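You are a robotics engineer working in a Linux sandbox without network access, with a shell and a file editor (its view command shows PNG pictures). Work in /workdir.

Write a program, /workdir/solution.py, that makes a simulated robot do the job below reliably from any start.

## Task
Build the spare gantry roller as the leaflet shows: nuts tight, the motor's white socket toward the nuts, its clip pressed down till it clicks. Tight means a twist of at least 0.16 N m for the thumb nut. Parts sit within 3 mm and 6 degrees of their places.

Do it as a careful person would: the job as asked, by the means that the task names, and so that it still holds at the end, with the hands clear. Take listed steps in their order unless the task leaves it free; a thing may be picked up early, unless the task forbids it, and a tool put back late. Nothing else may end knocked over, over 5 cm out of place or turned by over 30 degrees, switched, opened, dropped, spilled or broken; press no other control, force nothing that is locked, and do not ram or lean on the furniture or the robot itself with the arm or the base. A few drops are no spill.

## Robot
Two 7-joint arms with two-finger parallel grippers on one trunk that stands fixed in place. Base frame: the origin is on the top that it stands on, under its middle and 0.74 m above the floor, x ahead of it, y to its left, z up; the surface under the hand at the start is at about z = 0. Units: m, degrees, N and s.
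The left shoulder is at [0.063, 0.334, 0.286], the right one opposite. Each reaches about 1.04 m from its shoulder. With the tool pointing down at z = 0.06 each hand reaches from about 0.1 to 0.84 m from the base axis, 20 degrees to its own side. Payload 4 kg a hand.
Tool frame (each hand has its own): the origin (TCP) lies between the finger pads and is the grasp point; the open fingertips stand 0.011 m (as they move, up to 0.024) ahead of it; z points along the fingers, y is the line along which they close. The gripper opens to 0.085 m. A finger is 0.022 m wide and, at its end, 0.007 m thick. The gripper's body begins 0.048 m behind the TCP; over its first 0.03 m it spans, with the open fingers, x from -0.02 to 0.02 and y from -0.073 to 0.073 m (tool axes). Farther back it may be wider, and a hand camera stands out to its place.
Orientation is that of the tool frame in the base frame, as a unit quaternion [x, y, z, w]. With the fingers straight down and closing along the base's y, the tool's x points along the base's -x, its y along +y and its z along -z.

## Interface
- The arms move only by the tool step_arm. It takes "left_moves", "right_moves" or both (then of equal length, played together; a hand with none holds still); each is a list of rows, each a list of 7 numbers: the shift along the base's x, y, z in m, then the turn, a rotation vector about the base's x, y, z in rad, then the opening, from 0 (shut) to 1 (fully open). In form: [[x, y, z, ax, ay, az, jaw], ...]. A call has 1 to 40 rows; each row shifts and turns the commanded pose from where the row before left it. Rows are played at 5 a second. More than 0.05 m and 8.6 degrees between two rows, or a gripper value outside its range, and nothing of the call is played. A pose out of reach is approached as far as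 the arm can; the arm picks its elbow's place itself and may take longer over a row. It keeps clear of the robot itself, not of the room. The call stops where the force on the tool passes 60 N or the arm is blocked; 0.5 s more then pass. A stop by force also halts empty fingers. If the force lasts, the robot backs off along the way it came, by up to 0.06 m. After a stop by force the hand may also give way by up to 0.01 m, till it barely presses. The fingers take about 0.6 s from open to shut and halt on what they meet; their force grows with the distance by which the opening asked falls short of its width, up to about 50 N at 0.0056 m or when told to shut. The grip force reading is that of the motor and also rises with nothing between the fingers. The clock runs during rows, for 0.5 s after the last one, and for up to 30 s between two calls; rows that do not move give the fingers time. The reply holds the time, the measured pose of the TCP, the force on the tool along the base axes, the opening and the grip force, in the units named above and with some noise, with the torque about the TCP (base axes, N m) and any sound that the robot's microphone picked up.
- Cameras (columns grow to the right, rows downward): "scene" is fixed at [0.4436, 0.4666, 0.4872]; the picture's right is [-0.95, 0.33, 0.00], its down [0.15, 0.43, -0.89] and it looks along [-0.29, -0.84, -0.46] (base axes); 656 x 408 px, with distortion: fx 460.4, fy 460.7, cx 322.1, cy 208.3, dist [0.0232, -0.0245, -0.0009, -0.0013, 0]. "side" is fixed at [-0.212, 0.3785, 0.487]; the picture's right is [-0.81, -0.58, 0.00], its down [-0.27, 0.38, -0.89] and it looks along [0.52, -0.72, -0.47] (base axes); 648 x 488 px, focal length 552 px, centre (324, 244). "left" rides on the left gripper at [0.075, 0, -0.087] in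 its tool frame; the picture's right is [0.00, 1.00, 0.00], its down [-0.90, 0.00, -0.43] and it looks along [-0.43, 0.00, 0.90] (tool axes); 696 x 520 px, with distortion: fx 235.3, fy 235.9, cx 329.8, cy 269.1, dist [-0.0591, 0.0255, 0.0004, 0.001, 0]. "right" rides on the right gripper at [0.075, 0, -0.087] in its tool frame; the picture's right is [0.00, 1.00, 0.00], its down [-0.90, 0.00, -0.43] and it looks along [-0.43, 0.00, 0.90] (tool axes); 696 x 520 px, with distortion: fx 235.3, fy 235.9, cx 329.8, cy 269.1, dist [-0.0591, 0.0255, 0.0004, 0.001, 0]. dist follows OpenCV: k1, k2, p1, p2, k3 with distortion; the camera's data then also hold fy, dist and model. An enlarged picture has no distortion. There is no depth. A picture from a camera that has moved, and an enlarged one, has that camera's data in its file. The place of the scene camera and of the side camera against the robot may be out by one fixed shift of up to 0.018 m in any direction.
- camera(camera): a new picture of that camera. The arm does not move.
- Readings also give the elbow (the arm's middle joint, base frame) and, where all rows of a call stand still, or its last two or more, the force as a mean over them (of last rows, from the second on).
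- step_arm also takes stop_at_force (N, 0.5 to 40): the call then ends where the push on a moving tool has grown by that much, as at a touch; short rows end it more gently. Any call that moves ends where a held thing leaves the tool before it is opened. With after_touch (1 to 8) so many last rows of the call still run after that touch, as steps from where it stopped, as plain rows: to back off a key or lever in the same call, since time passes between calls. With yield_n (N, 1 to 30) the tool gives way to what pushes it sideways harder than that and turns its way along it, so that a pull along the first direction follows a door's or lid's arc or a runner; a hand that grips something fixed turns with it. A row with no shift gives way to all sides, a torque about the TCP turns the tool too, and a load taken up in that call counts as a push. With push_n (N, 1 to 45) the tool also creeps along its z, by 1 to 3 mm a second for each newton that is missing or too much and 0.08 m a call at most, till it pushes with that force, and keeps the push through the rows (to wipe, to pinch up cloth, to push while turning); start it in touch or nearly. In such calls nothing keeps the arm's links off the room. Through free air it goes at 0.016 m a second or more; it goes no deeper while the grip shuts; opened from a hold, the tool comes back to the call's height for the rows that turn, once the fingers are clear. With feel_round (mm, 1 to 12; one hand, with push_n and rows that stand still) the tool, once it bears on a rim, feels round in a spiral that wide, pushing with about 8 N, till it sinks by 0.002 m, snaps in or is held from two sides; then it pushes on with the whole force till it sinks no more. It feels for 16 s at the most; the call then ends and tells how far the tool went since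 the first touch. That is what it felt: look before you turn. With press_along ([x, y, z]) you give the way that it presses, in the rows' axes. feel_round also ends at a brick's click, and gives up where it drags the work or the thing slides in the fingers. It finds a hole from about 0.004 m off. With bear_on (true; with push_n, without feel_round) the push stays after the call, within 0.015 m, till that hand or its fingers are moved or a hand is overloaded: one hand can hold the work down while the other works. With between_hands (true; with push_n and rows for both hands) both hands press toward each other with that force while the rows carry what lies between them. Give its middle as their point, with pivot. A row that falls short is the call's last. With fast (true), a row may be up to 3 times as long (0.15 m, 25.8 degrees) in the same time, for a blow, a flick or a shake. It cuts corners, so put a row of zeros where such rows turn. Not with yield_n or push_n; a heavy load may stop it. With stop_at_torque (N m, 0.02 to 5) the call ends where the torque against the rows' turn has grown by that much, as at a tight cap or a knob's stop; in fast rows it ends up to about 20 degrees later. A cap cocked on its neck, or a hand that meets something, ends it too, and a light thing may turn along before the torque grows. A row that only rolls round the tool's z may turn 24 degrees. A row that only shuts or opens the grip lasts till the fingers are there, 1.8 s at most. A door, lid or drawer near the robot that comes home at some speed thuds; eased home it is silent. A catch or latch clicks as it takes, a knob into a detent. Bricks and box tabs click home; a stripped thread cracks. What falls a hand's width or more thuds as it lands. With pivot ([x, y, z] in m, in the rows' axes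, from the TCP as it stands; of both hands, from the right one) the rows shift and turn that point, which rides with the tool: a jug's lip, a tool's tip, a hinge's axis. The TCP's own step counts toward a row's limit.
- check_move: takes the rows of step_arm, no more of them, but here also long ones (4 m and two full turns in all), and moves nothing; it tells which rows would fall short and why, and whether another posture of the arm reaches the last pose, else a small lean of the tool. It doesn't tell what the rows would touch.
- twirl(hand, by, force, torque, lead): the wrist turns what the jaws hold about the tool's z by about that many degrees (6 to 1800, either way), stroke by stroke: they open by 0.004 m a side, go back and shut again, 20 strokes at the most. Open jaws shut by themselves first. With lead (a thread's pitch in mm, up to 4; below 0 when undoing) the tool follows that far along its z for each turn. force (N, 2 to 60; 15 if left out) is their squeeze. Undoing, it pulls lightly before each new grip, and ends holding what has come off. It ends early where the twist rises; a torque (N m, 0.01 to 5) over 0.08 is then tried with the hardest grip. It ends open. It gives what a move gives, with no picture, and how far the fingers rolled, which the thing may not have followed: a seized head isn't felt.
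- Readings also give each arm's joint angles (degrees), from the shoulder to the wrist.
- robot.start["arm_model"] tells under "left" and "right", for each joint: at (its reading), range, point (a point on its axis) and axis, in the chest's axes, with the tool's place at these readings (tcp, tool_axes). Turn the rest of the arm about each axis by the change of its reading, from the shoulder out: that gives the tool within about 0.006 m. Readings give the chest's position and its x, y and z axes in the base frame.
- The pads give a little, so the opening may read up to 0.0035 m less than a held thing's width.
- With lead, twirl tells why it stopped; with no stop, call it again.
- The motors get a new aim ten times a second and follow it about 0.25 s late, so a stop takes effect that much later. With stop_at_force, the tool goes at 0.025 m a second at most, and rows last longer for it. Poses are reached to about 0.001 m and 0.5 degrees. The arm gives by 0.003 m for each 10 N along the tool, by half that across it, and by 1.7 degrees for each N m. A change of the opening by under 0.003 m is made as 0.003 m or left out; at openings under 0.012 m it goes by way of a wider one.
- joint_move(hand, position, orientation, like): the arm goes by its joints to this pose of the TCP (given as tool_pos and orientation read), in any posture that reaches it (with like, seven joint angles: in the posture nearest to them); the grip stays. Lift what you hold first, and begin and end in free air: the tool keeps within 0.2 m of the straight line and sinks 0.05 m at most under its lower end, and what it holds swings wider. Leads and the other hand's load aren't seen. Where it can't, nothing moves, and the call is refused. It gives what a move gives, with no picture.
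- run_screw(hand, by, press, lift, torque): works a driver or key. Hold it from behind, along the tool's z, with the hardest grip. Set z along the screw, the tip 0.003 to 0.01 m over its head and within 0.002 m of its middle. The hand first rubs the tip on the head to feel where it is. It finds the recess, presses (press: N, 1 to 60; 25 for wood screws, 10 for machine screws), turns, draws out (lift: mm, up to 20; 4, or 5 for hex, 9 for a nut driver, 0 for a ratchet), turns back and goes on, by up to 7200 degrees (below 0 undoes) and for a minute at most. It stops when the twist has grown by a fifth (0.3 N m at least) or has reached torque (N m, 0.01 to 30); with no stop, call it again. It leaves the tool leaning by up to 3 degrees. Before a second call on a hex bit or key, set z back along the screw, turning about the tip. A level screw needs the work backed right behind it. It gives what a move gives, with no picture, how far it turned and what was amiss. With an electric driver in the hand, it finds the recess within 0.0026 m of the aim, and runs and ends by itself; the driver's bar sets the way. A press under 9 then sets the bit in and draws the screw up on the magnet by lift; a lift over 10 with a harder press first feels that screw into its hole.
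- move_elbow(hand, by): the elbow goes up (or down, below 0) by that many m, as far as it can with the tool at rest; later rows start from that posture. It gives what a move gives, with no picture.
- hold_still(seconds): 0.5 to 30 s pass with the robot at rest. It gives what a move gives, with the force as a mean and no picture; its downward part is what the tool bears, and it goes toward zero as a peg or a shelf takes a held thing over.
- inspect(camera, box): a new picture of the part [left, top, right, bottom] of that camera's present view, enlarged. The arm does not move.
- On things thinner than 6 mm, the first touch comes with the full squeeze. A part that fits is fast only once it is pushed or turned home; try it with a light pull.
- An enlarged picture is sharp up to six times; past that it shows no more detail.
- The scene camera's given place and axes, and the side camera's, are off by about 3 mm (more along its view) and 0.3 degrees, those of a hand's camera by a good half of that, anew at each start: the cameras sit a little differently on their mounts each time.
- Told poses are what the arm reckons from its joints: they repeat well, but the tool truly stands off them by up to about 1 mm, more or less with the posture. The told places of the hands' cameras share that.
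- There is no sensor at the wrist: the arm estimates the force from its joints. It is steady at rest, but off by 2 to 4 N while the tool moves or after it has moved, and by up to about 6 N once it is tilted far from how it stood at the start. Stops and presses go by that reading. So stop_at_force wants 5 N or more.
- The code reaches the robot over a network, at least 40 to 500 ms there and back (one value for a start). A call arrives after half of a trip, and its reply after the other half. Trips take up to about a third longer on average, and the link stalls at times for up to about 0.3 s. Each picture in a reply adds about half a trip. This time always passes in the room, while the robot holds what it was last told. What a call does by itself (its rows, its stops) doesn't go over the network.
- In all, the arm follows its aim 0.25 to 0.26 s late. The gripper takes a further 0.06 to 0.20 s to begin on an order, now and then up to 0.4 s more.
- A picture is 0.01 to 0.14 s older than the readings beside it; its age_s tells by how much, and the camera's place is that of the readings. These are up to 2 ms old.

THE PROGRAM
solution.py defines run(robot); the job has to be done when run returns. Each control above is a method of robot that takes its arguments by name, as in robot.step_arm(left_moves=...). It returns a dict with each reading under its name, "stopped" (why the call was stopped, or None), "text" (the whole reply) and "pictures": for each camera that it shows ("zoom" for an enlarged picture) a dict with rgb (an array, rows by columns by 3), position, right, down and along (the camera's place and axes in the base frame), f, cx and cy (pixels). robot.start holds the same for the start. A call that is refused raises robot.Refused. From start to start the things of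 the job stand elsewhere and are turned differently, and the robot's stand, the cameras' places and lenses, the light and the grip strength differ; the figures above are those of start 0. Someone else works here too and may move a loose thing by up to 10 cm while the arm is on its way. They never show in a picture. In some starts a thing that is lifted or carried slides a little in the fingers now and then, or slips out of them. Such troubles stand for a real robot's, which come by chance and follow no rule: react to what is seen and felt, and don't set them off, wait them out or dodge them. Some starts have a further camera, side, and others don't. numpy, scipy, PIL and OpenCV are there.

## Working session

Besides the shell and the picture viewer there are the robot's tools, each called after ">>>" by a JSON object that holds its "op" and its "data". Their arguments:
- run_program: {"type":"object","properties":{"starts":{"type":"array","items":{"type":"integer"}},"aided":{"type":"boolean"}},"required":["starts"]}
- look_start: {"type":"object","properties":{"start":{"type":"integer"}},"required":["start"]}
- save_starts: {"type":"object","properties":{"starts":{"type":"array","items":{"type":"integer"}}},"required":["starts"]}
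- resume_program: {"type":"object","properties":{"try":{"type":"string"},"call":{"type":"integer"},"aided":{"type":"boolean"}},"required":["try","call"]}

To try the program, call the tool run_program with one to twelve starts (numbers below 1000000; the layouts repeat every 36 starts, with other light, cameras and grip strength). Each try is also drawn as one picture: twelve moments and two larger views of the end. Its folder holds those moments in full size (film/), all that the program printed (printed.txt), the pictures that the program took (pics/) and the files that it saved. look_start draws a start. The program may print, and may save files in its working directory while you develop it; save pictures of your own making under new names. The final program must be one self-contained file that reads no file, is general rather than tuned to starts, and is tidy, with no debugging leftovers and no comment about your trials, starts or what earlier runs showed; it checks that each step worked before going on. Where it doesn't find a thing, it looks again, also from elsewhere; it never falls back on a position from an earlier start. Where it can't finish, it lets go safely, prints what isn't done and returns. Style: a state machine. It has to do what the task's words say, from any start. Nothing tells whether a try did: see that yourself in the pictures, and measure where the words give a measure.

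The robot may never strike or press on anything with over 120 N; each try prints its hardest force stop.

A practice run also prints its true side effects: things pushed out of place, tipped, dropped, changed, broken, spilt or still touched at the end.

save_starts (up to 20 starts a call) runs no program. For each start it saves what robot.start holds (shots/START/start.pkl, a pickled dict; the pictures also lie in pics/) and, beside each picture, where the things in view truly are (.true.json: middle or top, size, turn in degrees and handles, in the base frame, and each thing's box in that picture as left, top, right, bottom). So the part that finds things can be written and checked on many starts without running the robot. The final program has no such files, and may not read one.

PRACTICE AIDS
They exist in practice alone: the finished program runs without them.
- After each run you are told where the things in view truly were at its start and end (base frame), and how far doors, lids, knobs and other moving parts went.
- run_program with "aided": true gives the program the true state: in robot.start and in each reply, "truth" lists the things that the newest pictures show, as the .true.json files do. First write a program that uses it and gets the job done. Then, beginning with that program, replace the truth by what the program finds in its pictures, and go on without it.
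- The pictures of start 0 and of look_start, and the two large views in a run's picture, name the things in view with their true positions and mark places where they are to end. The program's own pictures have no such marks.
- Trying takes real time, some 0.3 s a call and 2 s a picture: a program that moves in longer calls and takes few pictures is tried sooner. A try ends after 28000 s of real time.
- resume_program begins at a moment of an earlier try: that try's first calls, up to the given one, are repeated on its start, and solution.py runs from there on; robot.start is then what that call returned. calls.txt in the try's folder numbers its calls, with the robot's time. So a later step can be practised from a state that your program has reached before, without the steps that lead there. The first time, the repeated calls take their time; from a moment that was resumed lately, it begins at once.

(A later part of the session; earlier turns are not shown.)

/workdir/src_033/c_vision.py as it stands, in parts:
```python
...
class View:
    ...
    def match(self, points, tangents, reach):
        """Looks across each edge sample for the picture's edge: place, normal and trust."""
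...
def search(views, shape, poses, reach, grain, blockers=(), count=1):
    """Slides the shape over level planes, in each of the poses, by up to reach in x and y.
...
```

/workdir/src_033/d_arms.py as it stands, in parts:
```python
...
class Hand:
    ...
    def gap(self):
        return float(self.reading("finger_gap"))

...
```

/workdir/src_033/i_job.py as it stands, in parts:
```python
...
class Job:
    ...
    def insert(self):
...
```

```bash
cd /workdir; for s in 171 173; do echo "=== $s"; n=$(grep -n "TROUBLE in run_down" runs/034_start$s/log.txt | head -1 | cut -d: -f1); sed -n "$((n-48)),$((n+22))p" runs/034_start$s/log.txt | cut -c1-230; done
```

```text
=== 171
#194 t441.2 r640 cpu0.2 step_arm right  17rows d[0. 0. 0.] jaw35.0 -> [281.4 -36.8  97.5] F[0.5, -0.5, -2.2] gap34.8 gf0 q[ 28  31 -34 118  27  39  45]
#195 t446.1 r682 cpu0.0 step_arm right  18rows d[ 0.   0.  -0.9] jaw25.5 -> [281.4 -37.1  96.5] F[0.0, -1.3, -2.9] gap27.5 gf17 q[  92   36   57  120  -42   47 -135] T[0.23, -0.13, -0.13]
#196 t447.6 r689 cpu0.0 step_arm right  2rows d[0. 0. 0.] jaw35.0 -> [281.4 -37.1  96.5] F[-0.2, -0.2, -3.3] gap34.8 gf0 q[  92   36   57  120  -42   46 -134]
turned 875 real 689 [281.1, -37.1, 96.7, -125.2, 180.0]
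== run_down
#197 t452.3 r692 cpu0.2 step_arm right  17rows d[0. 0. 0.] jaw35.0 -> [281.4 -37.   96.7] F[0.7, 0.2, -4.0] gap34.8 gf0 q[ 29  31 -33 118  26  39  46]
#198 t457.4 r734 cpu0.0 step_arm right  18rows d[ 0.   0.  -0.9] jaw25.5 -> [281.4 -37.1  95.7] F[-0.3, -2.9, -3.1] gap28.1 gf17 q[  95   38   62  120  -46   50 -130] T[0.22, -0.11, 0.12]
#199 t458.8 r740 cpu0.0 step_arm right  2rows d[0. 0. 0.] jaw35.0 -> [281.4 -37.1  95.7] F[0.0, -0.3, -2.3] gap35.2 gf0 q[  95   38   62  120  -46   50 -130]
turned 1125 real 740 [281.1, -37.1, 95.8, -125.2, 180.0]
== run_down
#200 t463.5 r744 cpu0.2 step_arm right  17rows d[0. 0. 0.] jaw35.0 -> [281.7 -36.8  95.8] F[0.2, -0.9, -3.2] gap35.2 gf0 q[ 28  31 -34 118  27  39  45]
#201 t468.4 r785 cpu0.0 step_arm right  18rows d[ 0.   0.  -0.9] jaw25.5 -> [281.8 -37.4  94.9] F[-1.1, -2.4, -1.9] gap28.1 gf17 q[  90   35   53  120  -40   45 -136] T[0.3, -0.43, -0.1]
#202 t469.8 r793 cpu0.0 step_arm right  2rows d[0. 0. 0.] jaw35.0 -> [281.8 -37.5  94.9] F[-0.9, -2.2, -2.4] gap35.2 gf0 q[  90   34   53  120  -40   45 -137]
turned 1375 real 793 [281.1, -37.1, 95.0, -125.2, 180.0]
== run_down
#203 t474.5 r796 cpu0.2 step_arm right  17rows d[0. 0. 0.] jaw35.0 -> [281.5 -37.1  94.4] F[-0.4, -2.1, -1.2] gap35.2 gf0 q[ 29  31 -33 118  27  38  45]
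#204 t479.4 r839 cpu0.0 step_arm right  18rows d[ 0.   0.  -0.9] jaw25.5 -> [281.3 -37.5  94.4] F[0.7, -0.7, -3.7] gap28.1 gf17 q[  92   36   56  120  -43   47 -134] T[0.0, 0.04, -0.06]
#205 t480.8 r846 cpu0.0 step_arm right  2rows d[0. 0. 0.] jaw35.0 -> [281.4 -37.4  94.3] F[1.1, 0.0, -3.9] gap35.5 gf0 q[  92   36   56  120  -43   47 -134]
turned 1625 real 846 [281.1, -37.1, 94.1, -125.2, 180.0]
== run_down
#206 t485.5 r849 cpu0.2 step_arm right  17rows d[0. 0. 0.] jaw35.0 -> [281.3 -37.4  93.6] F[-0.4, -0.6, -2.1] gap35.2 gf0 q[ 29  31 -32 118  27  38  46]
#207 t490.3 r891 cpu0.0 step_arm right  17rows d[ 0.   0.  -0.9] jaw25.5 -> [282.1 -37.1  93.2] F[0.0, -2.1, -1.7] gap28.4 gf18 q[  77   29   33  120  -25   38 -128] T[0.34, -0.15, -0.11]
#208 t491.3 r900 cpu0.0 step_arm right  1rows d[0. 0. 0.] jaw25.5 -> [282.1 -37.1  93.1] F[0.7, 0.4, -2.9] gap28.4 gf17 q[  79   30   36  120  -28   38 -138] T[-0.05, -0.03, 0.12]
#209 t492.3 r910 cpu0.0 step_arm right  1rows d[0. 0. 0.] jaw25.5 -> [282.2 -37.1  93.1] F[-1.0, -1.1, -2.1] gap28.4 gf17 q[  81   30   39  120  -30   40 -147] T[0.13, -0.22, 0.12]
#210 t493.7 r917 cpu0.0 step_arm right  2rows d[0. 0. 0.] jaw35.0 -> [282.2 -37.1  93. ] F[-0.9, -1.0, -2.6] gap34.3 gf0 q[  81   30   39  120  -30   40 -147]
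turned 1875 real 917 [281.1, -37.1, 93.2, -125.2, 180.0]
== run_down
#211 t498.4 r920 cpu0.1 step_arm right  17rows d[0. 0. 0.] jaw35.0 -> [281.7 -37.1  93.1] F[-0.2, -0.5, -3.2] gap34.3 gf0 q[ 30  31 -32 118  26  38  46]
#212 t503.1 r961 cpu0.0 step_arm right  17rows d[ 0.   0.  -0.9] jaw25.5 -> [281.7 -37.1  92.3] F[0.5, -1.9, -2.1] gap28.1 gf16 q[  76   29   32  120  -25   38 -129] T[0.1, 0.02, 0.02]
#213 t504.1 r970 cpu0.0 step_arm right  1rows d[0. 0. 0.] jaw25.5 -> [281.9 -36.7  92.4] F[1.7, -1.2, -3.0] gap28.1 gf18 q[  78   30   35  120  -27   39 -138] T[0.11, -0.03, 0.3]
#214 t505.2 r979 cpu0.0 step_arm right  1rows d[0. 0. 0.] jaw25.5 -> [281.5 -37.4  92.5] F[-1.0, -1.5, -1.7] gap28.4 gf21 q[  81   30   39  120  -30   39 -147] T[0.38, -0.18, 0.21]
#215 t506.6 r986 cpu0.0 step_arm right  2rows d[0. 0. 0.] jaw35.0 -> [281.5 -37.5  92.4] F[-1.2, -1.4, -2.1] gap34.8 gf0 q[  81   30   39  120  -30   39 -148]
turned 2125 real 986 [281.1, -37.1, 92.3, -125.2, 180.0]
== run_down
#216 t511.2 r989 cpu0.1 step_arm right  17rows d[0.  0.  0.5] jaw35.0 -> [281.5 -37.4  92.6] F[-0.7, 0.0, -2.9] gap34.8 gf0 q[ 29  31 -32 118  26  38  46]
#217 t516.0 r1029 cpu0.0 step_arm right  17rows d[ 0.   0.  -0.9] jaw25.5 -> [281.7 -37.   92.2] F[0.1, -1.5, -3.3] gap28.1 gf16 q[  77   29   33  120  -26   38 -128] T[0.18, -0.1, 0.08]
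#218 t517.5 r1042 cpu0.0 step_arm right  1rows d[0. 0. 0.] jaw25.5 -> [281.8 -36.7  92.3] F[1.7, -1.5, -2.5] gap28.1 gf18 q[  79   30   36  120  -28   39 -137] T[0.16, 0.09, 0.14]
#219 t519.0 r1054 cpu0.0 step_arm right  1rows d[0. 0. 0.] jaw25.5 -> [281.6 -37.2  92.2] F[1.0, -0.6, -2.4] gap28.4 gf17 q[  82   31   40  120  -31   39 -146] T[0.13, -0.02, 0.13]
#220 t520.5 r1061 cpu0.0 step_arm right  2rows d[0. 0. 0.] jaw35.0 -> [281.6 -37.2  92.2] F[0.5, -0.4, -2.6] gap34.8 gf0 q[  82   31   40  120  -31   39 -146]
turned 2375 real 1061 [281.1, -37.1, 92.0, -125.2, 180.0]
== run_down
#221 t525.1 r1064 cpu0.1 step_arm right  17rows d[0.  0.  0.9] jaw35.0 -> [281.4 -36.6  92.7] F[0.4, -1.1, -2.1] gap34.8 gf0 q[ 29  31 -33 118  27  38  46]
#222 t530.5 r1107 cpu0.0 step_arm right  17rows d[ 0.   0.  -0.9] jaw25.5 -> [281.5 -37.2  92. ] F[1.4, -1.0, -2.1] gap28.1 gf17 q[  77   29   33  120  -26   38 -128] T[0.3, 0.08, -0.05]
#223 t531.5 r1115 cpu0.0 step_arm right  1rows d[0. 0. 0.] jaw25.5 -> [281.6 -37.1  92.1] F[1.1, 0.1, -1.7] gap28.1 gf17 q[  79   30   36  120  -28   39 -137] T[0.1, -0.05, 0.31]
#224 t532.6 r1124 cpu0.0 step_arm right  1rows d[0. 0. 0.] jaw25.5 -> [281.7 -37.   92.1] F[0.6, -0.4, -2.0] gap28.4 gf20 q[  81   31   40  120  -31   40 -146] T[0.03, -0.11, 0.22]
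#225 t534.0 r1130 cpu0.0 step_arm right  2rows d[0. 0. 0.] jaw35.0 -> [281.7 -37.   92. ] F[0.0, 0.5, -2.2] gap34.8 gf0 q[  81   31   40  120  -31   40 -146]
turned 2625 real 1130 [281.1, -37.1, 92.0, -125.2, 180.0]
== run_down
TROUBLE in run_down : the nut does not come down
== recover
== revisit
#226 t535.2 r1131 cpu0.0 step_arm right  2rows d[0. 0. 0.] jaw35.0 -> [281.7 -37.   92. ] F[0.1, 0.2, -2.3] gap34.8 gf0 q[  81   31   40  120  -31   40 -146]
#227 t536.9 r1132 cpu0.0 step_arm right  4rows d[ 0.   0.  55.6] jaw35.0 -> [281.4 -37.2 148. ] F[-0.2, -1.3, -2.2] gap34.8 gf0 q[  86   24   45  116  -23   48 -153]
#228 t543.0 r1136 cpu0.0 joint_move right  -> [281.1 -37.4 127.8] F[0.1, -1.1, -2.7] gap34.8 gf0 q[ 52  22   0 117   0  41 -53] off0
#229 t543.0 r1137 cpu0.0 inspect right
#230 t546.8 r1139 cpu0.2 step_arm right {'stop_at_force': 6} 11rows d[  0.    0.2 -34.3] jaw35.0 -> [281.4 -37.   92.8] F[-0.2, -0.7, -2.7] gap34.8 gf0 q[ 52  27   0 119   0  34 -53]
== run_down
#231 t549.7 r1141 cpu0.1 step_arm right  9rows d[-0. -0.  0.] jaw35.0 -> [281.1 -36.9  92.8] F[0.3, -0.6, -3.5] gap34.8 gf0 q[ 26  32 -37 118  30  39  42]
#232 t554.5 r1180 cpu0.0 step_arm right  17rows d[ 0.   0.  -0.9] jaw25.5 -> [281.3 -36.9  92.2] F[0.9, -0.5, -3.0] gap28.1 gf16 q[  73   28   28  120  -22   36 -132] T[0.23, -0.01, 0.14]
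#233 t555.5 r1189 cpu0.0 step_arm right  1rows d[0. 0. 0.] jaw25.5 -> [281.4 -36.9  92.2] F[0.5, 0.2, -2.9] gap28.1 gf18 q[  76   29   31  120  -24   37 -141] T[0.02, -0.15, 0.45]
#234 t556.5 r1199 cpu0.0 step_arm right  1rows d[0. 0. 0.] jaw25.5 -> [281.6 -37.1  92.3] F[2.1, -0.3, -2.8] gap28.4 gf21 q[  78   29   34  120  -27   38 -151] T[0.14, 0.11, 0.2]
#235 t558.0 r1206 cpu0.0 step_arm right  2rows d[0. 0. 0.] jaw35.0 -> [281.5 -37.1  92.2] F[1.2, -0.1, -2.8] gap34.8 gf0 q[  78   30   34  120  -27   38 -151]
turned 2116 real 1206 [281.1, -37.1, 92.4, -125.2, 180.0]
== run_down
#236 t562.6 r1209 cpu0.1 step_arm right  17rows d[-0.   0.   0.4] jaw35.0 -> [280.7 -37.2  92.2] F[-0.8, -1.0, -2.0] gap34.8 gf0 q[ 27  32 -36 118  29  39  43]
#237 t567.9 r1249 cpu0.0 step_arm right  17rows d[ 0.   0.  -0.9] jaw25.5 -> [281.8 -37.   91.7] F[0.5, -0.2, -1.5] gap28.1 gf18 q[  74   28   28  120  -22   37 -132] T[0.16, 0.03, -0.05]
#238 t568.9 r1257 cpu0.0 step_arm right  1rows d[0. 0. 0.] jaw25.5 -> [282.1 -36.6  91.7] F[1.5, 0.9, -3.0] gap28.1 gf18 q[  76   29   32  120  -25   37 -140] T[0.16, -0.22, 0.29]
#239 t569.9 r1267 cpu0.0 step_arm right  1rows d[0. 0. 0.] jaw25.5 -> [282.  -37.2  91.8] F[3.3, 0.0, -2.8] gap28.4 gf20 q[  79   30   35  120  -27   38 -150] T[0.05, 0.0, 0.37]
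#240 t571.4 r1274 cpu0.0 step_arm right  2rows d[0. 0. 0.] jaw35.0 -> [281.3 -37.5  91.6] F[-0.6, 0.2, -3.0] gap34.8 gf0 q[  79   30   35  120  -27   38 -150]
turned 2366 real 1274 [281.1, -37.1, 92.0, -125.2, 180.0]
== run_down
=== 173
#267 t631.1 r1245 cpu0.1 step_arm left  17rows d[-0.  0. -0.] jaw35.0 -> [280.  -72.8  97.5] F[-1.1, 0.3, 0.0] gap35.0 gf0 q[ 90  40  44 102 -35  52 -48]
#268 t636.2 r1281 cpu0.0 step_arm left  18rows d[ 0.   0.  -0.9] jaw25.5 -> [280.3 -72.5  96.7] F[-0.8, -0.6, 0.6] gap28.5 gf19 q[ 31  46 -50 100  42  55 134] T[0.13, -0.2, 0.05]
#269 t637.6 r1286 cpu0.0 step_arm left  2rows d[0. 0. 0.] jaw35.0 -> [280.2 -72.4  96.7] F[-1.5, -0.6, 0.6] gap35.0 gf0 q[ 31  46 -50 100  42  55 134]
turned 875 real 1286 [279.9, -72.4, 96.3, 128.8, 180.0]
== run_down
#270 t642.3 r1290 cpu0.2 step_arm left  17rows d[-0.  0. -0.] jaw35.0 -> [279.5 -72.   96.2] F[-0.8, -0.7, -0.3] gap35.0 gf0 q[ 84  38  36 102 -29  49 -54]
#271 t647.5 r1331 cpu0.0 step_arm left  18rows d[ 0.   0.  -0.9] jaw25.5 -> [280.1 -72.7  95.8] F[-0.6, 0.1, 3.3] gap28.5 gf19 q[ 30  47 -52 100  44  56 132] T[0.02, -0.39, 0.07]
#272 t648.8 r1337 cpu0.0 step_arm left  2rows d[0. 0. 0.] jaw35.0 -> [280.1 -72.2  95.1] F[-0.9, 0.2, 0.5] gap35.0 gf0 q[ 29  47 -52 100  44  56 132]
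turned 1125 real 1337 [279.9, -72.4, 95.4, 128.8, 180.0]
== run_down
#273 t653.4 r1340 cpu0.2 step_arm left  17rows d[-0.  0. -0.] jaw35.0 -> [280.  -72.7  94.9] F[-0.4, -0.4, 0.7] gap35.0 gf0 q[ 87  39  39 102 -32  50 -51]
#274 t658.4 r1377 cpu0.0 step_arm left  18rows d[ 0.   0.  -0.9] jaw25.5 -> [280.4 -72.1  94.4] F[-0.8, 0.0, 0.8] gap28.5 gf18 q[ 28  49 -56 100  48  58 129] T[-0.01, -0.25, 0.06]
#275 t659.8 r1383 cpu0.0 step_arm left  2rows d[0. 0. 0.] jaw35.0 -> [280.4 -72.1  94.4] F[-0.7, -0.1, 0.4] gap35.0 gf0 q[ 28  49 -56 100  48  58 129]
turned 1375 real 1383 [279.9, -72.4, 94.6, 128.8, 180.0]
== run_down
#276 t664.4 r1387 cpu0.1 step_arm left  17rows d[-0.  0. -0.] jaw35.0 -> [280.3 -72.3  94.4] F[-1.1, -0.4, 0.3] gap35.0 gf0 q[ 88  40  43 102 -34  51 -49]
#277 t669.6 r1428 cpu0.0 step_arm left  18rows d[ 0.   0.  -0.9] jaw25.5 -> [280.3 -72.7  93.7] F[1.4, -1.1, -0.3] gap28.5 gf18 q[ 27  50 -58 100  49  59 128] T[-0.09, -0.3, -0.1]
#278 t670.9 r1435 cpu0.0 step_arm left  2rows d[0. 0. 0.] jaw35.0 -> [279.5 -72.1  93.6] F[-0.7, 0.1, -0.7] gap34.6 gf0 q[ 27  50 -58 100  49  59 128]
turned 1625 real 1435 [279.9, -72.4, 93.7, 128.8, 180.0]
== run_down
#279 t675.6 r1438 cpu0.2 step_arm left  17rows d[-0.  0. -0.] jaw35.0 -> [280.4 -72.2  93.6] F[-0.7, 0.7, -0.3] gap34.6 gf0 q[ 83  38  34 102 -28  48 -55]
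#280 t680.1 r1473 cpu0.0 step_arm left  17rows d[ 0.   0.  -0.9] jaw25.5 -> [280.1 -72.3  92.8] F[-0.1, -0.3, 0.8] gap28.1 gf18 q[ 39  40 -35 100  30  48 120] T[0.01, 0.07, 0.0]
#281 t681.1 r1479 cpu0.0 step_arm left  1rows d[0. 0. 0.] jaw25.5 -> [280.1 -72.3  92.7] F[-0.7, -0.6, 0.3] gap28.1 gf18 q[ 37  42 -38 100  32  50 130] T[0.04, -0.1, -0.01]
#282 t682.0 r1487 cpu0.0 step_arm left  1rows d[0. 0. 0.] jaw25.5 -> [280.1 -72.3  92.7] F[-1.2, -0.8, -0.8] gap28.1 gf18 q[ 35  43 -41 100  35  51 139] T[0.23, -0.09, 0.16]
#283 t683.4 r1491 cpu0.0 step_arm left  2rows d[0. 0. 0.] jaw35.0 -> [280.1 -72.3  92.6] F[-0.9, -0.9, -1.0] gap35.3 gf0 q[ 35  43 -41 100  35  51 139]
turned 1875 real 1491 [279.9, -72.4, 92.8, 128.8, 180.0]
== run_down
#284 t688.0 r1494 cpu0.1 step_arm left  17rows d[-0.  0. -0.] jaw35.0 -> [280.  -71.9  92.6] F[0.0, -0.9, -0.1] gap35.3 gf0 q[ 85  39  38 102 -31  49 -52]
#285 t693.5 r1539 cpu0.0 step_arm left  17rows d[ 0.   0.  -0.9] jaw25.5 -> [279.6 -71.9  92.1] F[-0.4, -0.2, -1.1] gap28.1 gf19 q[ 40  40 -33 100  28  48 121] T[-0.02, -0.14, 0.25]
#286 t695.0 r1552 cpu0.0 step_arm left  1rows d[0. 0. 0.] jaw25.5 -> [279.7 -71.8  92.1] F[-0.6, 0.3, -0.8] gap28.5 gf18 q[ 38  41 -37 100  31  49 130] T[0.05, -0.29, 0.11]
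#287 t696.0 r1560 cpu0.0 step_arm left  1rows d[0. 0. 0.] jaw25.5 -> [280.  -71.9  92. ] F[0.0, -1.3, -0.4] gap28.1 gf16 q[ 36  42 -40 100  34  50 140] T[0.13, -0.14, 0.14]
#288 t697.4 r1565 cpu0.0 step_arm left  2rows d[0. 0. 0.] jaw35.0 -> [280.  -71.9  92. ] F[0.0, -1.6, -0.6] gap35.3 gf0 q[ 36  42 -40 100  34  50 140]
turned 2125 real 1565 [279.9, -72.4, 92.0, 128.8, 180.0]
== run_down
#289 t702.0 r1569 cpu0.1 step_arm left  17rows d[-0.   0.   0.5] jaw35.0 -> [279.9 -72.1  92.5] F[-0.7, -0.7, -0.7] gap35.3 gf0 q[ 90  41  44 102 -36  52 -48]
#290 t707.0 r1610 cpu0.0 step_arm left  17rows d[ 0.   0.  -0.9] jaw25.5 -> [279.9 -71.9  91.6] F[-0.7, -1.6, 0.2] gap28.1 gf19 q[ 39  40 -34 101  29  48 120] T[0.22, -0.29, 0.23]
#291 t708.7 r1622 cpu0.0 step_arm left  1rows d[0. 0. 0.] jaw25.5 -> [279.7 -71.8  91.6] F[-1.1, -1.0, 0.3] gap28.5 gf18 q[ 37  41 -38 100  32  49 130] T[0.06, -0.31, 0.33]
#292 t709.7 r1630 cpu0.0 step_arm left  1rows d[0. 0. 0.] jaw25.5 -> [279.8 -71.7  91.7] F[-0.8, -0.2, -0.5] gap28.1 gf17 q[ 36  42 -41 101  35  50 140] T[0.17, -0.24, 0.14]
#293 t711.1 r1637 cpu0.0 step_arm left  2rows d[0. 0. 0.] jaw35.0 -> [279.8 -71.7  91.7] F[-0.9, -0.3, -0.6] gap35.3 gf0 q[ 36  42 -41 101  35  50 139]
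turned 2375 real 1637 [279.9, -72.4, 91.6, 128.8, 180.0]
== run_down
#294 t715.8 r1640 cpu0.1 step_arm left  17rows d[-0.   0.   0.9] jaw35.0 -> [280.1 -72.3  91.9] F[-0.9, -0.2, -1.2] gap35.3 gf0 q[ 85  39  36 102 -30  49 -53]
#295 t720.9 r1684 cpu0.0 step_arm left  17rows d[ 0.   0.  -0.9] jaw25.5 -> [280.  -72.2  91.9] F[-1.2, -1.3, 1.0] gap28.1 gf18 q[ 40  40 -32 101  27  48 122] T[0.07, -0.24, 0.44]
#296 t722.3 r1697 cpu0.0 step_arm left  1rows d[0. 0. 0.] jaw25.5 -> [280.1 -72.2  92. ] F[2.1, -0.7, 0.2] gap28.5 gf17 q[ 39  41 -35 101  30  48 132] T[0.0, -0.08, 0.16]
#297 t723.3 r1705 cpu0.0 step_arm left  1rows d[0. 0. 0.] jaw25.5 -> [279.7 -71.4  91.8] F[-0.1, 0.7, 1.5] gap28.1 gf16 q[ 36  42 -39 100  33  50 142] T[0.19, -0.23, 0.19]
#298 t724.7 r1710 cpu0.0 step_arm left  2rows d[0. 0. 0.] jaw35.0 -> [280.  -72.1  91.7] F[-0.3, -0.8, 0.7] gap35.3 gf0 q[ 37  42 -38 100  33  50 141]
turned 2625 real 1710 [279.9, -72.4, 91.6, 128.8, 180.0]
== run_down
TROUBLE in run_down : the nut does not come down
== recover
== revisit
#299 t725.9 r1711 cpu0.0 step_arm left  2rows d[0. 0. 0.] jaw35.0 -> [280.  -72.   91.6] F[-0.3, -0.9, 0.7] gap35.3 gf0 q[ 37  42 -38 100  33  50 141]
#300 t727.7 r1712 cpu0.0 step_arm left  5rows d[ 0.  0. 59.] jaw35.0 -> [280.2 -71.7 150.9] F[-0.5, -0.7, -0.7] gap35.3 gf0 q[ 34  37 -43  97  29  58 144]
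#301 t733.8 r1716 cpu0.0 joint_move left  -> [280.6 -72.5 130.1] F[-0.5, 0.1, -0.8] gap35.3 gf0 q[60 32 -2 99  2 50 43] off2
#302 t733.8 r1717 cpu0.0 inspect left
#303 t737.7 r1720 cpu0.3 step_arm left {'stop_at_force': 6} 12rows d[ -0.9   0.3 -37.6] jaw35.0 -> [279.9 -72.5  92.2] F[0.2, -0.9, -0.4] gap35.3 gf0 q[ 60  35  -3 101   2  44  43]
== run_down
#304 t740.5 r1722 cpu0.2 step_arm left  9rows d[0. 0. 0.] jaw35.0 -> [280.3 -72.3  92.6] F[-1.3, 0.2, -1.0] gap35.3 gf0 q[ 89  41  43 102 -35  51 -49]
#305 t745.8 r1769 cpu0.0 step_arm left  17rows d[ 0.   0.  -0.9] jaw25.5 -> [280.3 -72.1  92.1] F[-0.9, -0.4, 0.5] gap28.1 gf20 q[ 41  40 -31 100  26  48 123] T[-0.07, -0.19, 0.29]
#306 t747.2 r1782 cpu0.0 step_arm left  1rows d[0. 0. 0.] jaw25.5 -> [280.9 -72.4  92.1] F[0.1, -2.0, -0.1] gap28.5 gf18 q[ 39  40 -34 100  29  48 132] T[0.22, -0.21, 0.3]
#307 t748.2 r1790 cpu0.0 step_arm left  1rows d[0. 0. 0.] jaw25.5 -> [279.9 -71.8  92.2] F[0.4, 2.2, 1.3] gap28.1 gf17 q[ 37  42 -38 100  32  50 142] T[0.16, -0.2, 0.23]
#308 t749.8 r1798 cpu0.0 step_arm left  2rows d[0. 0. 0.] jaw35.0 -> [279.8 -71.8  92.2] F[-0.6, 0.7, -0.1] gap35.3 gf0 q[ 37  42 -38 100  32  50 141]
turned 2103 real 1798 [279.9, -72.4, 92.0, 128.8, 180.0]
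== run_down
#309 t754.5 r1801 cpu0.1 step_arm left  17rows d[-0.   0.   0.4] jaw35.0 -> [279.4 -72.3  92.2] F[-1.5, 0.6, -0.3] gap35.3 gf0 q[ 85  39  36 103 -29  48 -53]
#310 t759.7 r1846 cpu0.0 step_arm left  17rows d[ 0.   0.  -0.9] jaw25.5 -> [280.1 -72.2  91.7] F[-1.4, -0.8, -0.3] gap28.1 gf19 q[ 41  40 -32 101  27  47 122] T[0.16, -0.29, 0.29]
#311 t761.2 r1857 cpu0.0 step_arm left  1rows d[0. 0. 0.] jaw25.5 -> [280.3 -72.3  91.8] F[-1.3, -1.1, -0.5] gap28.5 gf18 q[ 39  41 -35 101  30  48 131] T[0.1, -0.38, 0.28]
#312 t762.2 r1865 cpu0.0 step_arm left  1rows d[0. 0. 0.] jaw25.5 -> [280.1 -71.9  91.6] F[-2.2, 0.3, 0.6] gap28.1 gf16 q[ 37  42 -38 101  33  49 141] T[0.2, -0.38, 0.07]
#313 t763.6 r1871 cpu0.0 step_arm left  2rows d[0. 0. 0.] jaw35.0 -> [280.  -71.9  91.6] F[-2.1, -0.2, 0.0] gap35.3 gf0 q[ 37  42 -38 101  33  49 141]
turned 2353 real 1871 [279.9, -72.4, 91.6, 128.8, 180.0]
== run_down
```

```bash
cd /workdir; cat > dev/strokes.py <<'E'
import sys,glob,re,numpy as np
def strokes(d):
    out=[];cur=None;nut=0
    for l in open(d+'/log.txt'):
        if l.startswith('== '):
            if cur and cur['s']: out.append(cur)
            cur=None
            if l.startswith('== start_nut'): nut+=1
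            if l.split()[1] in('run_down','tighten'): cur=dict(run=d[-12:],nut=nut,kind=l.split()[1],s=[],turned=0)
        elif cur is not None:
            m=re.search(r'jaw([\d.]+) .*gap([\d.]+) gf(\d+).* T\[(.*?)\]',l)
            if m and float(m[1])<27: cur['s'].append((float(m[1]),float(m[2]),int(m[3]),float(m[4].split(',')[2])))
            m=re.match(r'turned (\d+)',l)
            if m: cur['turned']=int(m[1])
    return out
if __name__=='__main__':
  for d in sorted(sum((glob.glob('runs/'+a+'*') for a in sys.argv[1:]),[])):
    last=None;n=0
    for c in strokes(d):
        s=np.array(c['s'])
        if len(s)<2: continue
        if (c['run'],c['nut'])!=last: print(); print(c['run'][-8:],c['nut'],end=': '); n=0
        last=(c['run'],c['nut']); n+=1
        if n<7: print('%s%d[g%.1f f%d t%.2f]'%('L' if c['kind']=='run_down' else 'T' if s[0,0] else 'H',c['turned'],np.ptp(s[:,1]),np.ptp(s[:,2]),s[:,3].mean()),end=' ')
E
python dev/strokes.py 031 034
```

```text
start103 1: L1875[g0.0 f0 t0.03] L2125[g0.7 f4 t0.11] T2173[g0.7 f4 t0.25] 
start103 2: L1875[g0.0 f0 t0.06] L2125[g1.3 f1 t0.15] T2173[g1.3 f4 t0.21] 
start103 3: L1675[g0.0 f1 t0.06] L1785[g0.0 f1 t0.13] L1895[g0.0 f1 t0.04] L2005[g0.7 f3 t0.08] T2053[g1.3 f5 t0.20] 
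start104 1: L1875[g0.0 f0 t0.22] L2125[g0.9 f3 t0.30] T2173[g1.1 f4 t0.37] 
start104 2: L1875[g0.0 f1 t0.20] L2125[g1.1 f3 t0.35] T2173[g1.1 f3 t0.42] 
start104 3: L1660[g0.0 f0 t-0.06] L1770[g0.0 f1 t-0.02] L1880[g0.0 f1 t0.07] L1990[g0.9 f1 t0.23] T2038[g1.1 f5 t0.23] 
start105 1: L1875[g0.0 f0 t0.05] L2125[g0.7 f2 t0.22] T2173[g1.1 f4 t0.19] 
start105 2: L1875[g0.0 f1 t0.09] L2125[g1.1 f0 t0.17] T2173[g1.1 f3 t0.22] 
start105 3: L1620[g0.0 f0 t0.02] L1730[g0.0 f1 t-0.01] L1840[g0.0 f0 t0.06] L1950[g0.0 f0 t0.02] L2060[g1.1 f4 t0.18] T2108[g1.1 f3 t0.18] 
start109 1: L1875[g0.0 f0 t0.17] L2125[g0.3 f2 t0.29] L2375[g0.6 f2 t0.33] T2423[g1.1 f6 t0.31] 
start109 2: L1875[g0.0 f0 t0.13] L2125[g1.1 f4 t0.21] T2173[g1.1 f4 t0.29] 
start109 3: L1650[g0.0 f1 t0.20] L1760[g0.0 f1 t0.07] L1870[g0.0 f0 t0.22] L1980[g1.1 f1 t0.26] T2028[g0.6 f4 t0.31] 
_start38 1: L1790[g0.0 f1 t-0.03] L2035[g0.5 f3 t-0.00] T2083[g1.3 f5 t0.05] 
_start38 2: L1875[g0.0 f0 t-0.05] L2125[g1.0 f2 t0.09] T2173[g1.3 f5 t0.14] 
_start38 3: L1685[g0.0 f1 t-0.08] L1795[g0.0 f1 t-0.10] L1905[g0.0 f1 t-0.09] L2015[g1.3 f4 t0.07] T2063[g1.3 f4 t0.21] 
_start86 1: L1875[g0.0 f1 t0.01] L2125[g1.2 f4 t0.05] T2173[g1.2 f3 t0.15] 
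_start86 2: L1875[g0.0 f1 t-0.03] L2125[g0.9 f2 t0.20] T2173[g1.2 f3 t0.15] 
_start86 3: L1690[g0.0 f1 t-0.04] L1800[g0.0 f1 t-0.02] L1910[g0.0 f0 t-0.03] L2020[g0.9 f2 t0.13] T2068[g1.2 f4 t0.21] 
_start89 1: L1790[g0.0 f1 t0.18] L2040[g0.9 f4 t0.34] T2088[g0.9 f5 t0.40] 
_start89 2: L1875[g0.0 f0 t0.15] L2125[g1.1 f5 t0.29] T2173[g1.1 f4 t0.37] 
_start89 3: L1625[g0.0 f1 t0.17] L1735[g0.0 f0 t0.19] L1845[g0.0 f1 t0.23] L1955[g0.0 f0 t0.20] L2065[g1.1 f4 t0.35] T2113[g1.1 f5 t0.39] 
_start95 1: L1875[g0.0 f0 t0.14] L2125[g0.9 f2 t0.22] T2173[g1.2 f5 t0.27] 
_start95 2: L1875[g0.0 f1 t0.16] L2125[g1.2 f4 t0.16] T2173[g1.2 f4 t0.27] 
_start95 3: L1620[g0.0 f0 t-0.10] L1730[g0.0 f1 t0.06] L1840[g0.0 f1 t-0.05] L1950[g0.0 f0 t-0.10] L2060[g1.2 f2 t0.16] T2108[g1.2 f4 t0.09] 
start144 1: L1875[g0.0 f1 t0.01] L2125[g0.7 f2 t0.21] T2173[g1.1 f5 t0.30] 
start144 2: L1875[g0.0 f1 t-0.02] L2125[g1.1 f5 t0.24] T2173[g1.1 f5 t0.27] 
start144 3: L1675[g0.0 f1 t0.22] L1785[g0.0 f0 t0.15] L1895[g0.0 f1 t0.21] L2005[g0.7 f4 t0.33] T2053[g0.7 f4 t0.50] 
start159 1: L1875[g0.0 f0 t0.15] L2125[g0.6 f3 t0.19] T2173[g0.6 f4 t0.22] 
start159 2: L1875[g0.0 f1 t0.17] L2125[g0.6 f3 t0.28] T2173[g0.6 f4 t0.28] 
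start159 3: L1620[g0.0 f0 t0.01] L1730[g0.0 f0 t0.04] L1840[g0.0 f0 t0.04] L1950[g0.0 f1 t0.10] L2060[g0.6 f3 t0.13] T2108[g1.1 f6 t0.20] 
start160 1: L1875[g0.0 f0 t0.05] L2125[g0.8 f3 t0.00] T2173[g1.2 f7 t0.20] 
start160 2: L1875[g0.0 f0 t-0.03] L2125[g0.8 f6 t0.14] T2173[g0.8 f4 t0.19] 
start160 3: L1675[g0.0 f0 t-0.13] L1785[g0.0 f1 t-0.14] L1895[g0.0 f0 t-0.10] L2005[g0.8 f3 t0.15] T2053[g1.2 f4 t0.09] 
start162 1: L1810[g0.0 f0 t0.13] L2060[g0.9 f3 t0.18] T2108[g0.9 f8 t0.34] 
start162 2: L1875[g0.0 f1 t-0.03] L2125[g0.6 f3 t0.10] T2173[g1.2 f4 t0.11] 
start162 3: L1605[g0.0 f0 t-0.08] L1710[g0.0 f0 t-0.16] L1815[g0.0 f2 t-0.05] L1920[g0.0 f0 t-0.02] L2025[g0.9 f2 t0.05] T2073[g1.2 f6 t0.18] 
start171 1: L1875[g0.0 f1 t0.04] L2125[g0.3 f5 t0.18] L2375[g0.3 f2 t0.12] L2625[g0.3 f3 t0.16] L2116[g0.3 f5 t0.26] L2366[g0.3 f2 t0.20] 
start173 1: L1875[g0.0 f1 t-0.00] L2125[g1.1 f2 t0.11] T2173[g1.1 f4 t0.34] 
start173 2: L1875[g0.0 f0 t0.05] L2125[g0.4 f3 t0.17] L2375[g0.4 f2 t0.23] L2625[g0.4 f2 t0.26] L2103[g0.4 f3 t0.27] L2353[g0.4 f3 t0.21] 
start174 1: L1785[g0.0 f1 t-0.05] L2035[g1.2 f1 t0.07] T2083[g1.2 f4 t0.09] 
start174 2: L1875[g0.0 f1 t-0.04] L2125[g0.8 f3 t-0.01] T2173[g0.8 f5 t0.19] 
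start174 3: L1680[g0.0 f1 t0.04] L1790[g0.0 f1 t-0.05] L1900[g0.0 f1 t-0.10] L2010[g1.2 f1 t0.11] T2106[g1.2 f16 t0.15] 
start179 1: L1875[g0.0 f0 t-0.14] L2125[g1.3 f0 t0.01] T2221[g1.3 f20 t0.20] 
start179 2: L1875[g0.0 f0 t-0.09] L2125[g1.3 f1 t0.12] T2221[g1.3 f20 t0.17] 
start179 3: L1615[g0.0 f1 t0.04] L1725[g0.0 f1 t0.02] L1835[g0.0 f0 t0.03] L1945[g0.0 f1 t-0.02] L2055[g1.3 f4 t0.04] T2103[g1.3 f5 t0.11] 
```

```bash
cd /workdir; python - <<'E'
import sys,glob; sys.path.insert(0,'dev')
from strokes import *
rows=[]
for d in sorted(glob.glob('runs/031*')+glob.glob('runs/034*')):
    S=strokes(d)
    for nut in (1,2,3):
        free=[x[3] for c in S if c['nut']==nut and c['kind']=='run_down' and np.ptp(np.array(c['s'])[:,1])==0 and c['turned']<1990 for x in c['s']]
        for c in S:
            if c['nut']==nut and c['kind']=='tighten':
                s=np.array(c['s']); b=np.mean(free)
                for k in range(0,len(s),8):
                    q=s[k:k+8]
                    rows.append((q,b))
                    if len(rows)%4==0 or k: print(d[-8:],nut,'bias %.2f'%b,'gf',q[:,2].astype(int),'gap',(q[:,1]-q[:,1].min()).round(1),'T',(q[:,3]-b).round(2))
# twist against the phase on the lobes
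up=[];dn=[];flat=[]
for q,b in rows:
    for i in range(1,len(q)):
        dg=q[i,1]-q[i-1,1]
        (up if dg>.1 else dn if dg<-.1 else flat).append(q[i,3]-b)
for n,v in (('up',up),('down',dn),('flat',flat)): print(n,len(v),np.mean(v).round(3),np.std(v).round(3))
E
```

```text
start104 1 bias 0.22 gf [21 19 18 20 22 22 22 20] gap [1.1 0.2 0.  0.8 1.1 1.1 1.1 0.2] T [ 0.08  0.12  0.27  0.31  0.29  0.18  0.02 -0.06]
start105 2 bias 0.10 gf [17 18 20 19 20 20 18 19] gap [0.7 0.  0.4 1.1 1.1 1.1 0.7 0. ] T [-0.06  0.04  0.42  0.09  0.19  0.15  0.1  -0.01]
start109 3 bias 0.14 gf [20 20 21 20 17 18 20 21] gap [0.6 0.6 0.6 0.3 0.  0.  0.6 0.6] T [0.32 0.25 0.21 0.02 0.09 0.13 0.22 0.1 ]
_start86 1 bias -0.03 gf [23 22 21 20 22 23 23 23] gap [1.2 1.2 0.3 0.  0.9 1.2 1.2 1.2] T [0.15 0.18 0.01 0.26 0.37 0.22 0.19 0.03]
_start89 2 bias 0.17 gf [25 23 24 27 27 27 25 23] gap [0.8 0.  0.2 1.1 1.1 1.1 0.8 0. ] T [0.08 0.12 0.38 0.24 0.23 0.26 0.04 0.22]
_start95 3 bias -0.02 gf [20 18 20 22 22 21 20 18] gap [0.3 0.  0.6 1.2 1.2 1.2 0.3 0. ] T [-0.07 -0.06  0.28  0.4   0.16  0.02 -0.08  0.2 ]
start159 1 bias 0.07 gf [18 17 17 18 20 21 21 20] gap [0.6 0.3 0.  0.  0.6 0.6 0.6 0.3] T [ 0.04  0.17  0.01  0.33  0.36  0.3   0.1  -0.11]
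start160 2 bias -0.00 gf [27 28 26 24 24 27 28 28] gap [0.8 0.8 0.4 0.  0.  0.4 0.8 0.8] T [0.17 0.02 0.06 0.02 0.52 0.33 0.22 0.18]
start162 3 bias -0.10 gf [24 26 29 30 30 27 24 26] gap [0.  0.3 1.2 1.2 1.2 0.6 0.  0.3] T [0.16 0.28 0.27 0.33 0.37 0.12 0.08 0.6 ]
start174 3 bias -0.07 gf [21 19 20 19 18 19 21 20] gap [0.8 1.2 1.2 1.2 0.4 0.  0.8 1.2] T [0.21 0.12 0.03 0.03 0.06 0.17 0.3  0.24]
start174 3 bias -0.07 gf [34 34 33 34 34 34 34 34] gap [0.8 1.2 1.2 1.2 0.4 0.  0.8 1.2] T [0.4  0.33 0.24 0.17 0.04 0.37 0.44 0.36]
start179 1 bias -0.10 gf [38 39 38 39 39 39 39 38] gap [1.3 1.3 1.  0.  0.3 1.3 1.3 1.3] T [0.43 0.29 0.13 0.38 0.79 0.54 0.43 0.35]
start179 2 bias -0.09 gf [21 19 21 23 24 23 21 19] gap [1.  0.  1.  1.3 1.3 1.3 1.  0. ] T [ 0.05  0.12  0.25  0.25  0.25  0.12 -0.06  0.17]
start179 2 bias -0.09 gf [39 39 39 39 38 39 39 39] gap [1.  0.  1.  1.3 1.3 1.3 1.  0. ] T [0.12 0.29 0.66 0.5  0.42 0.34 0.16 0.47]
up 104 0.32 0.109
down 113 0.081 0.119
flat 105 0.205 0.122
```

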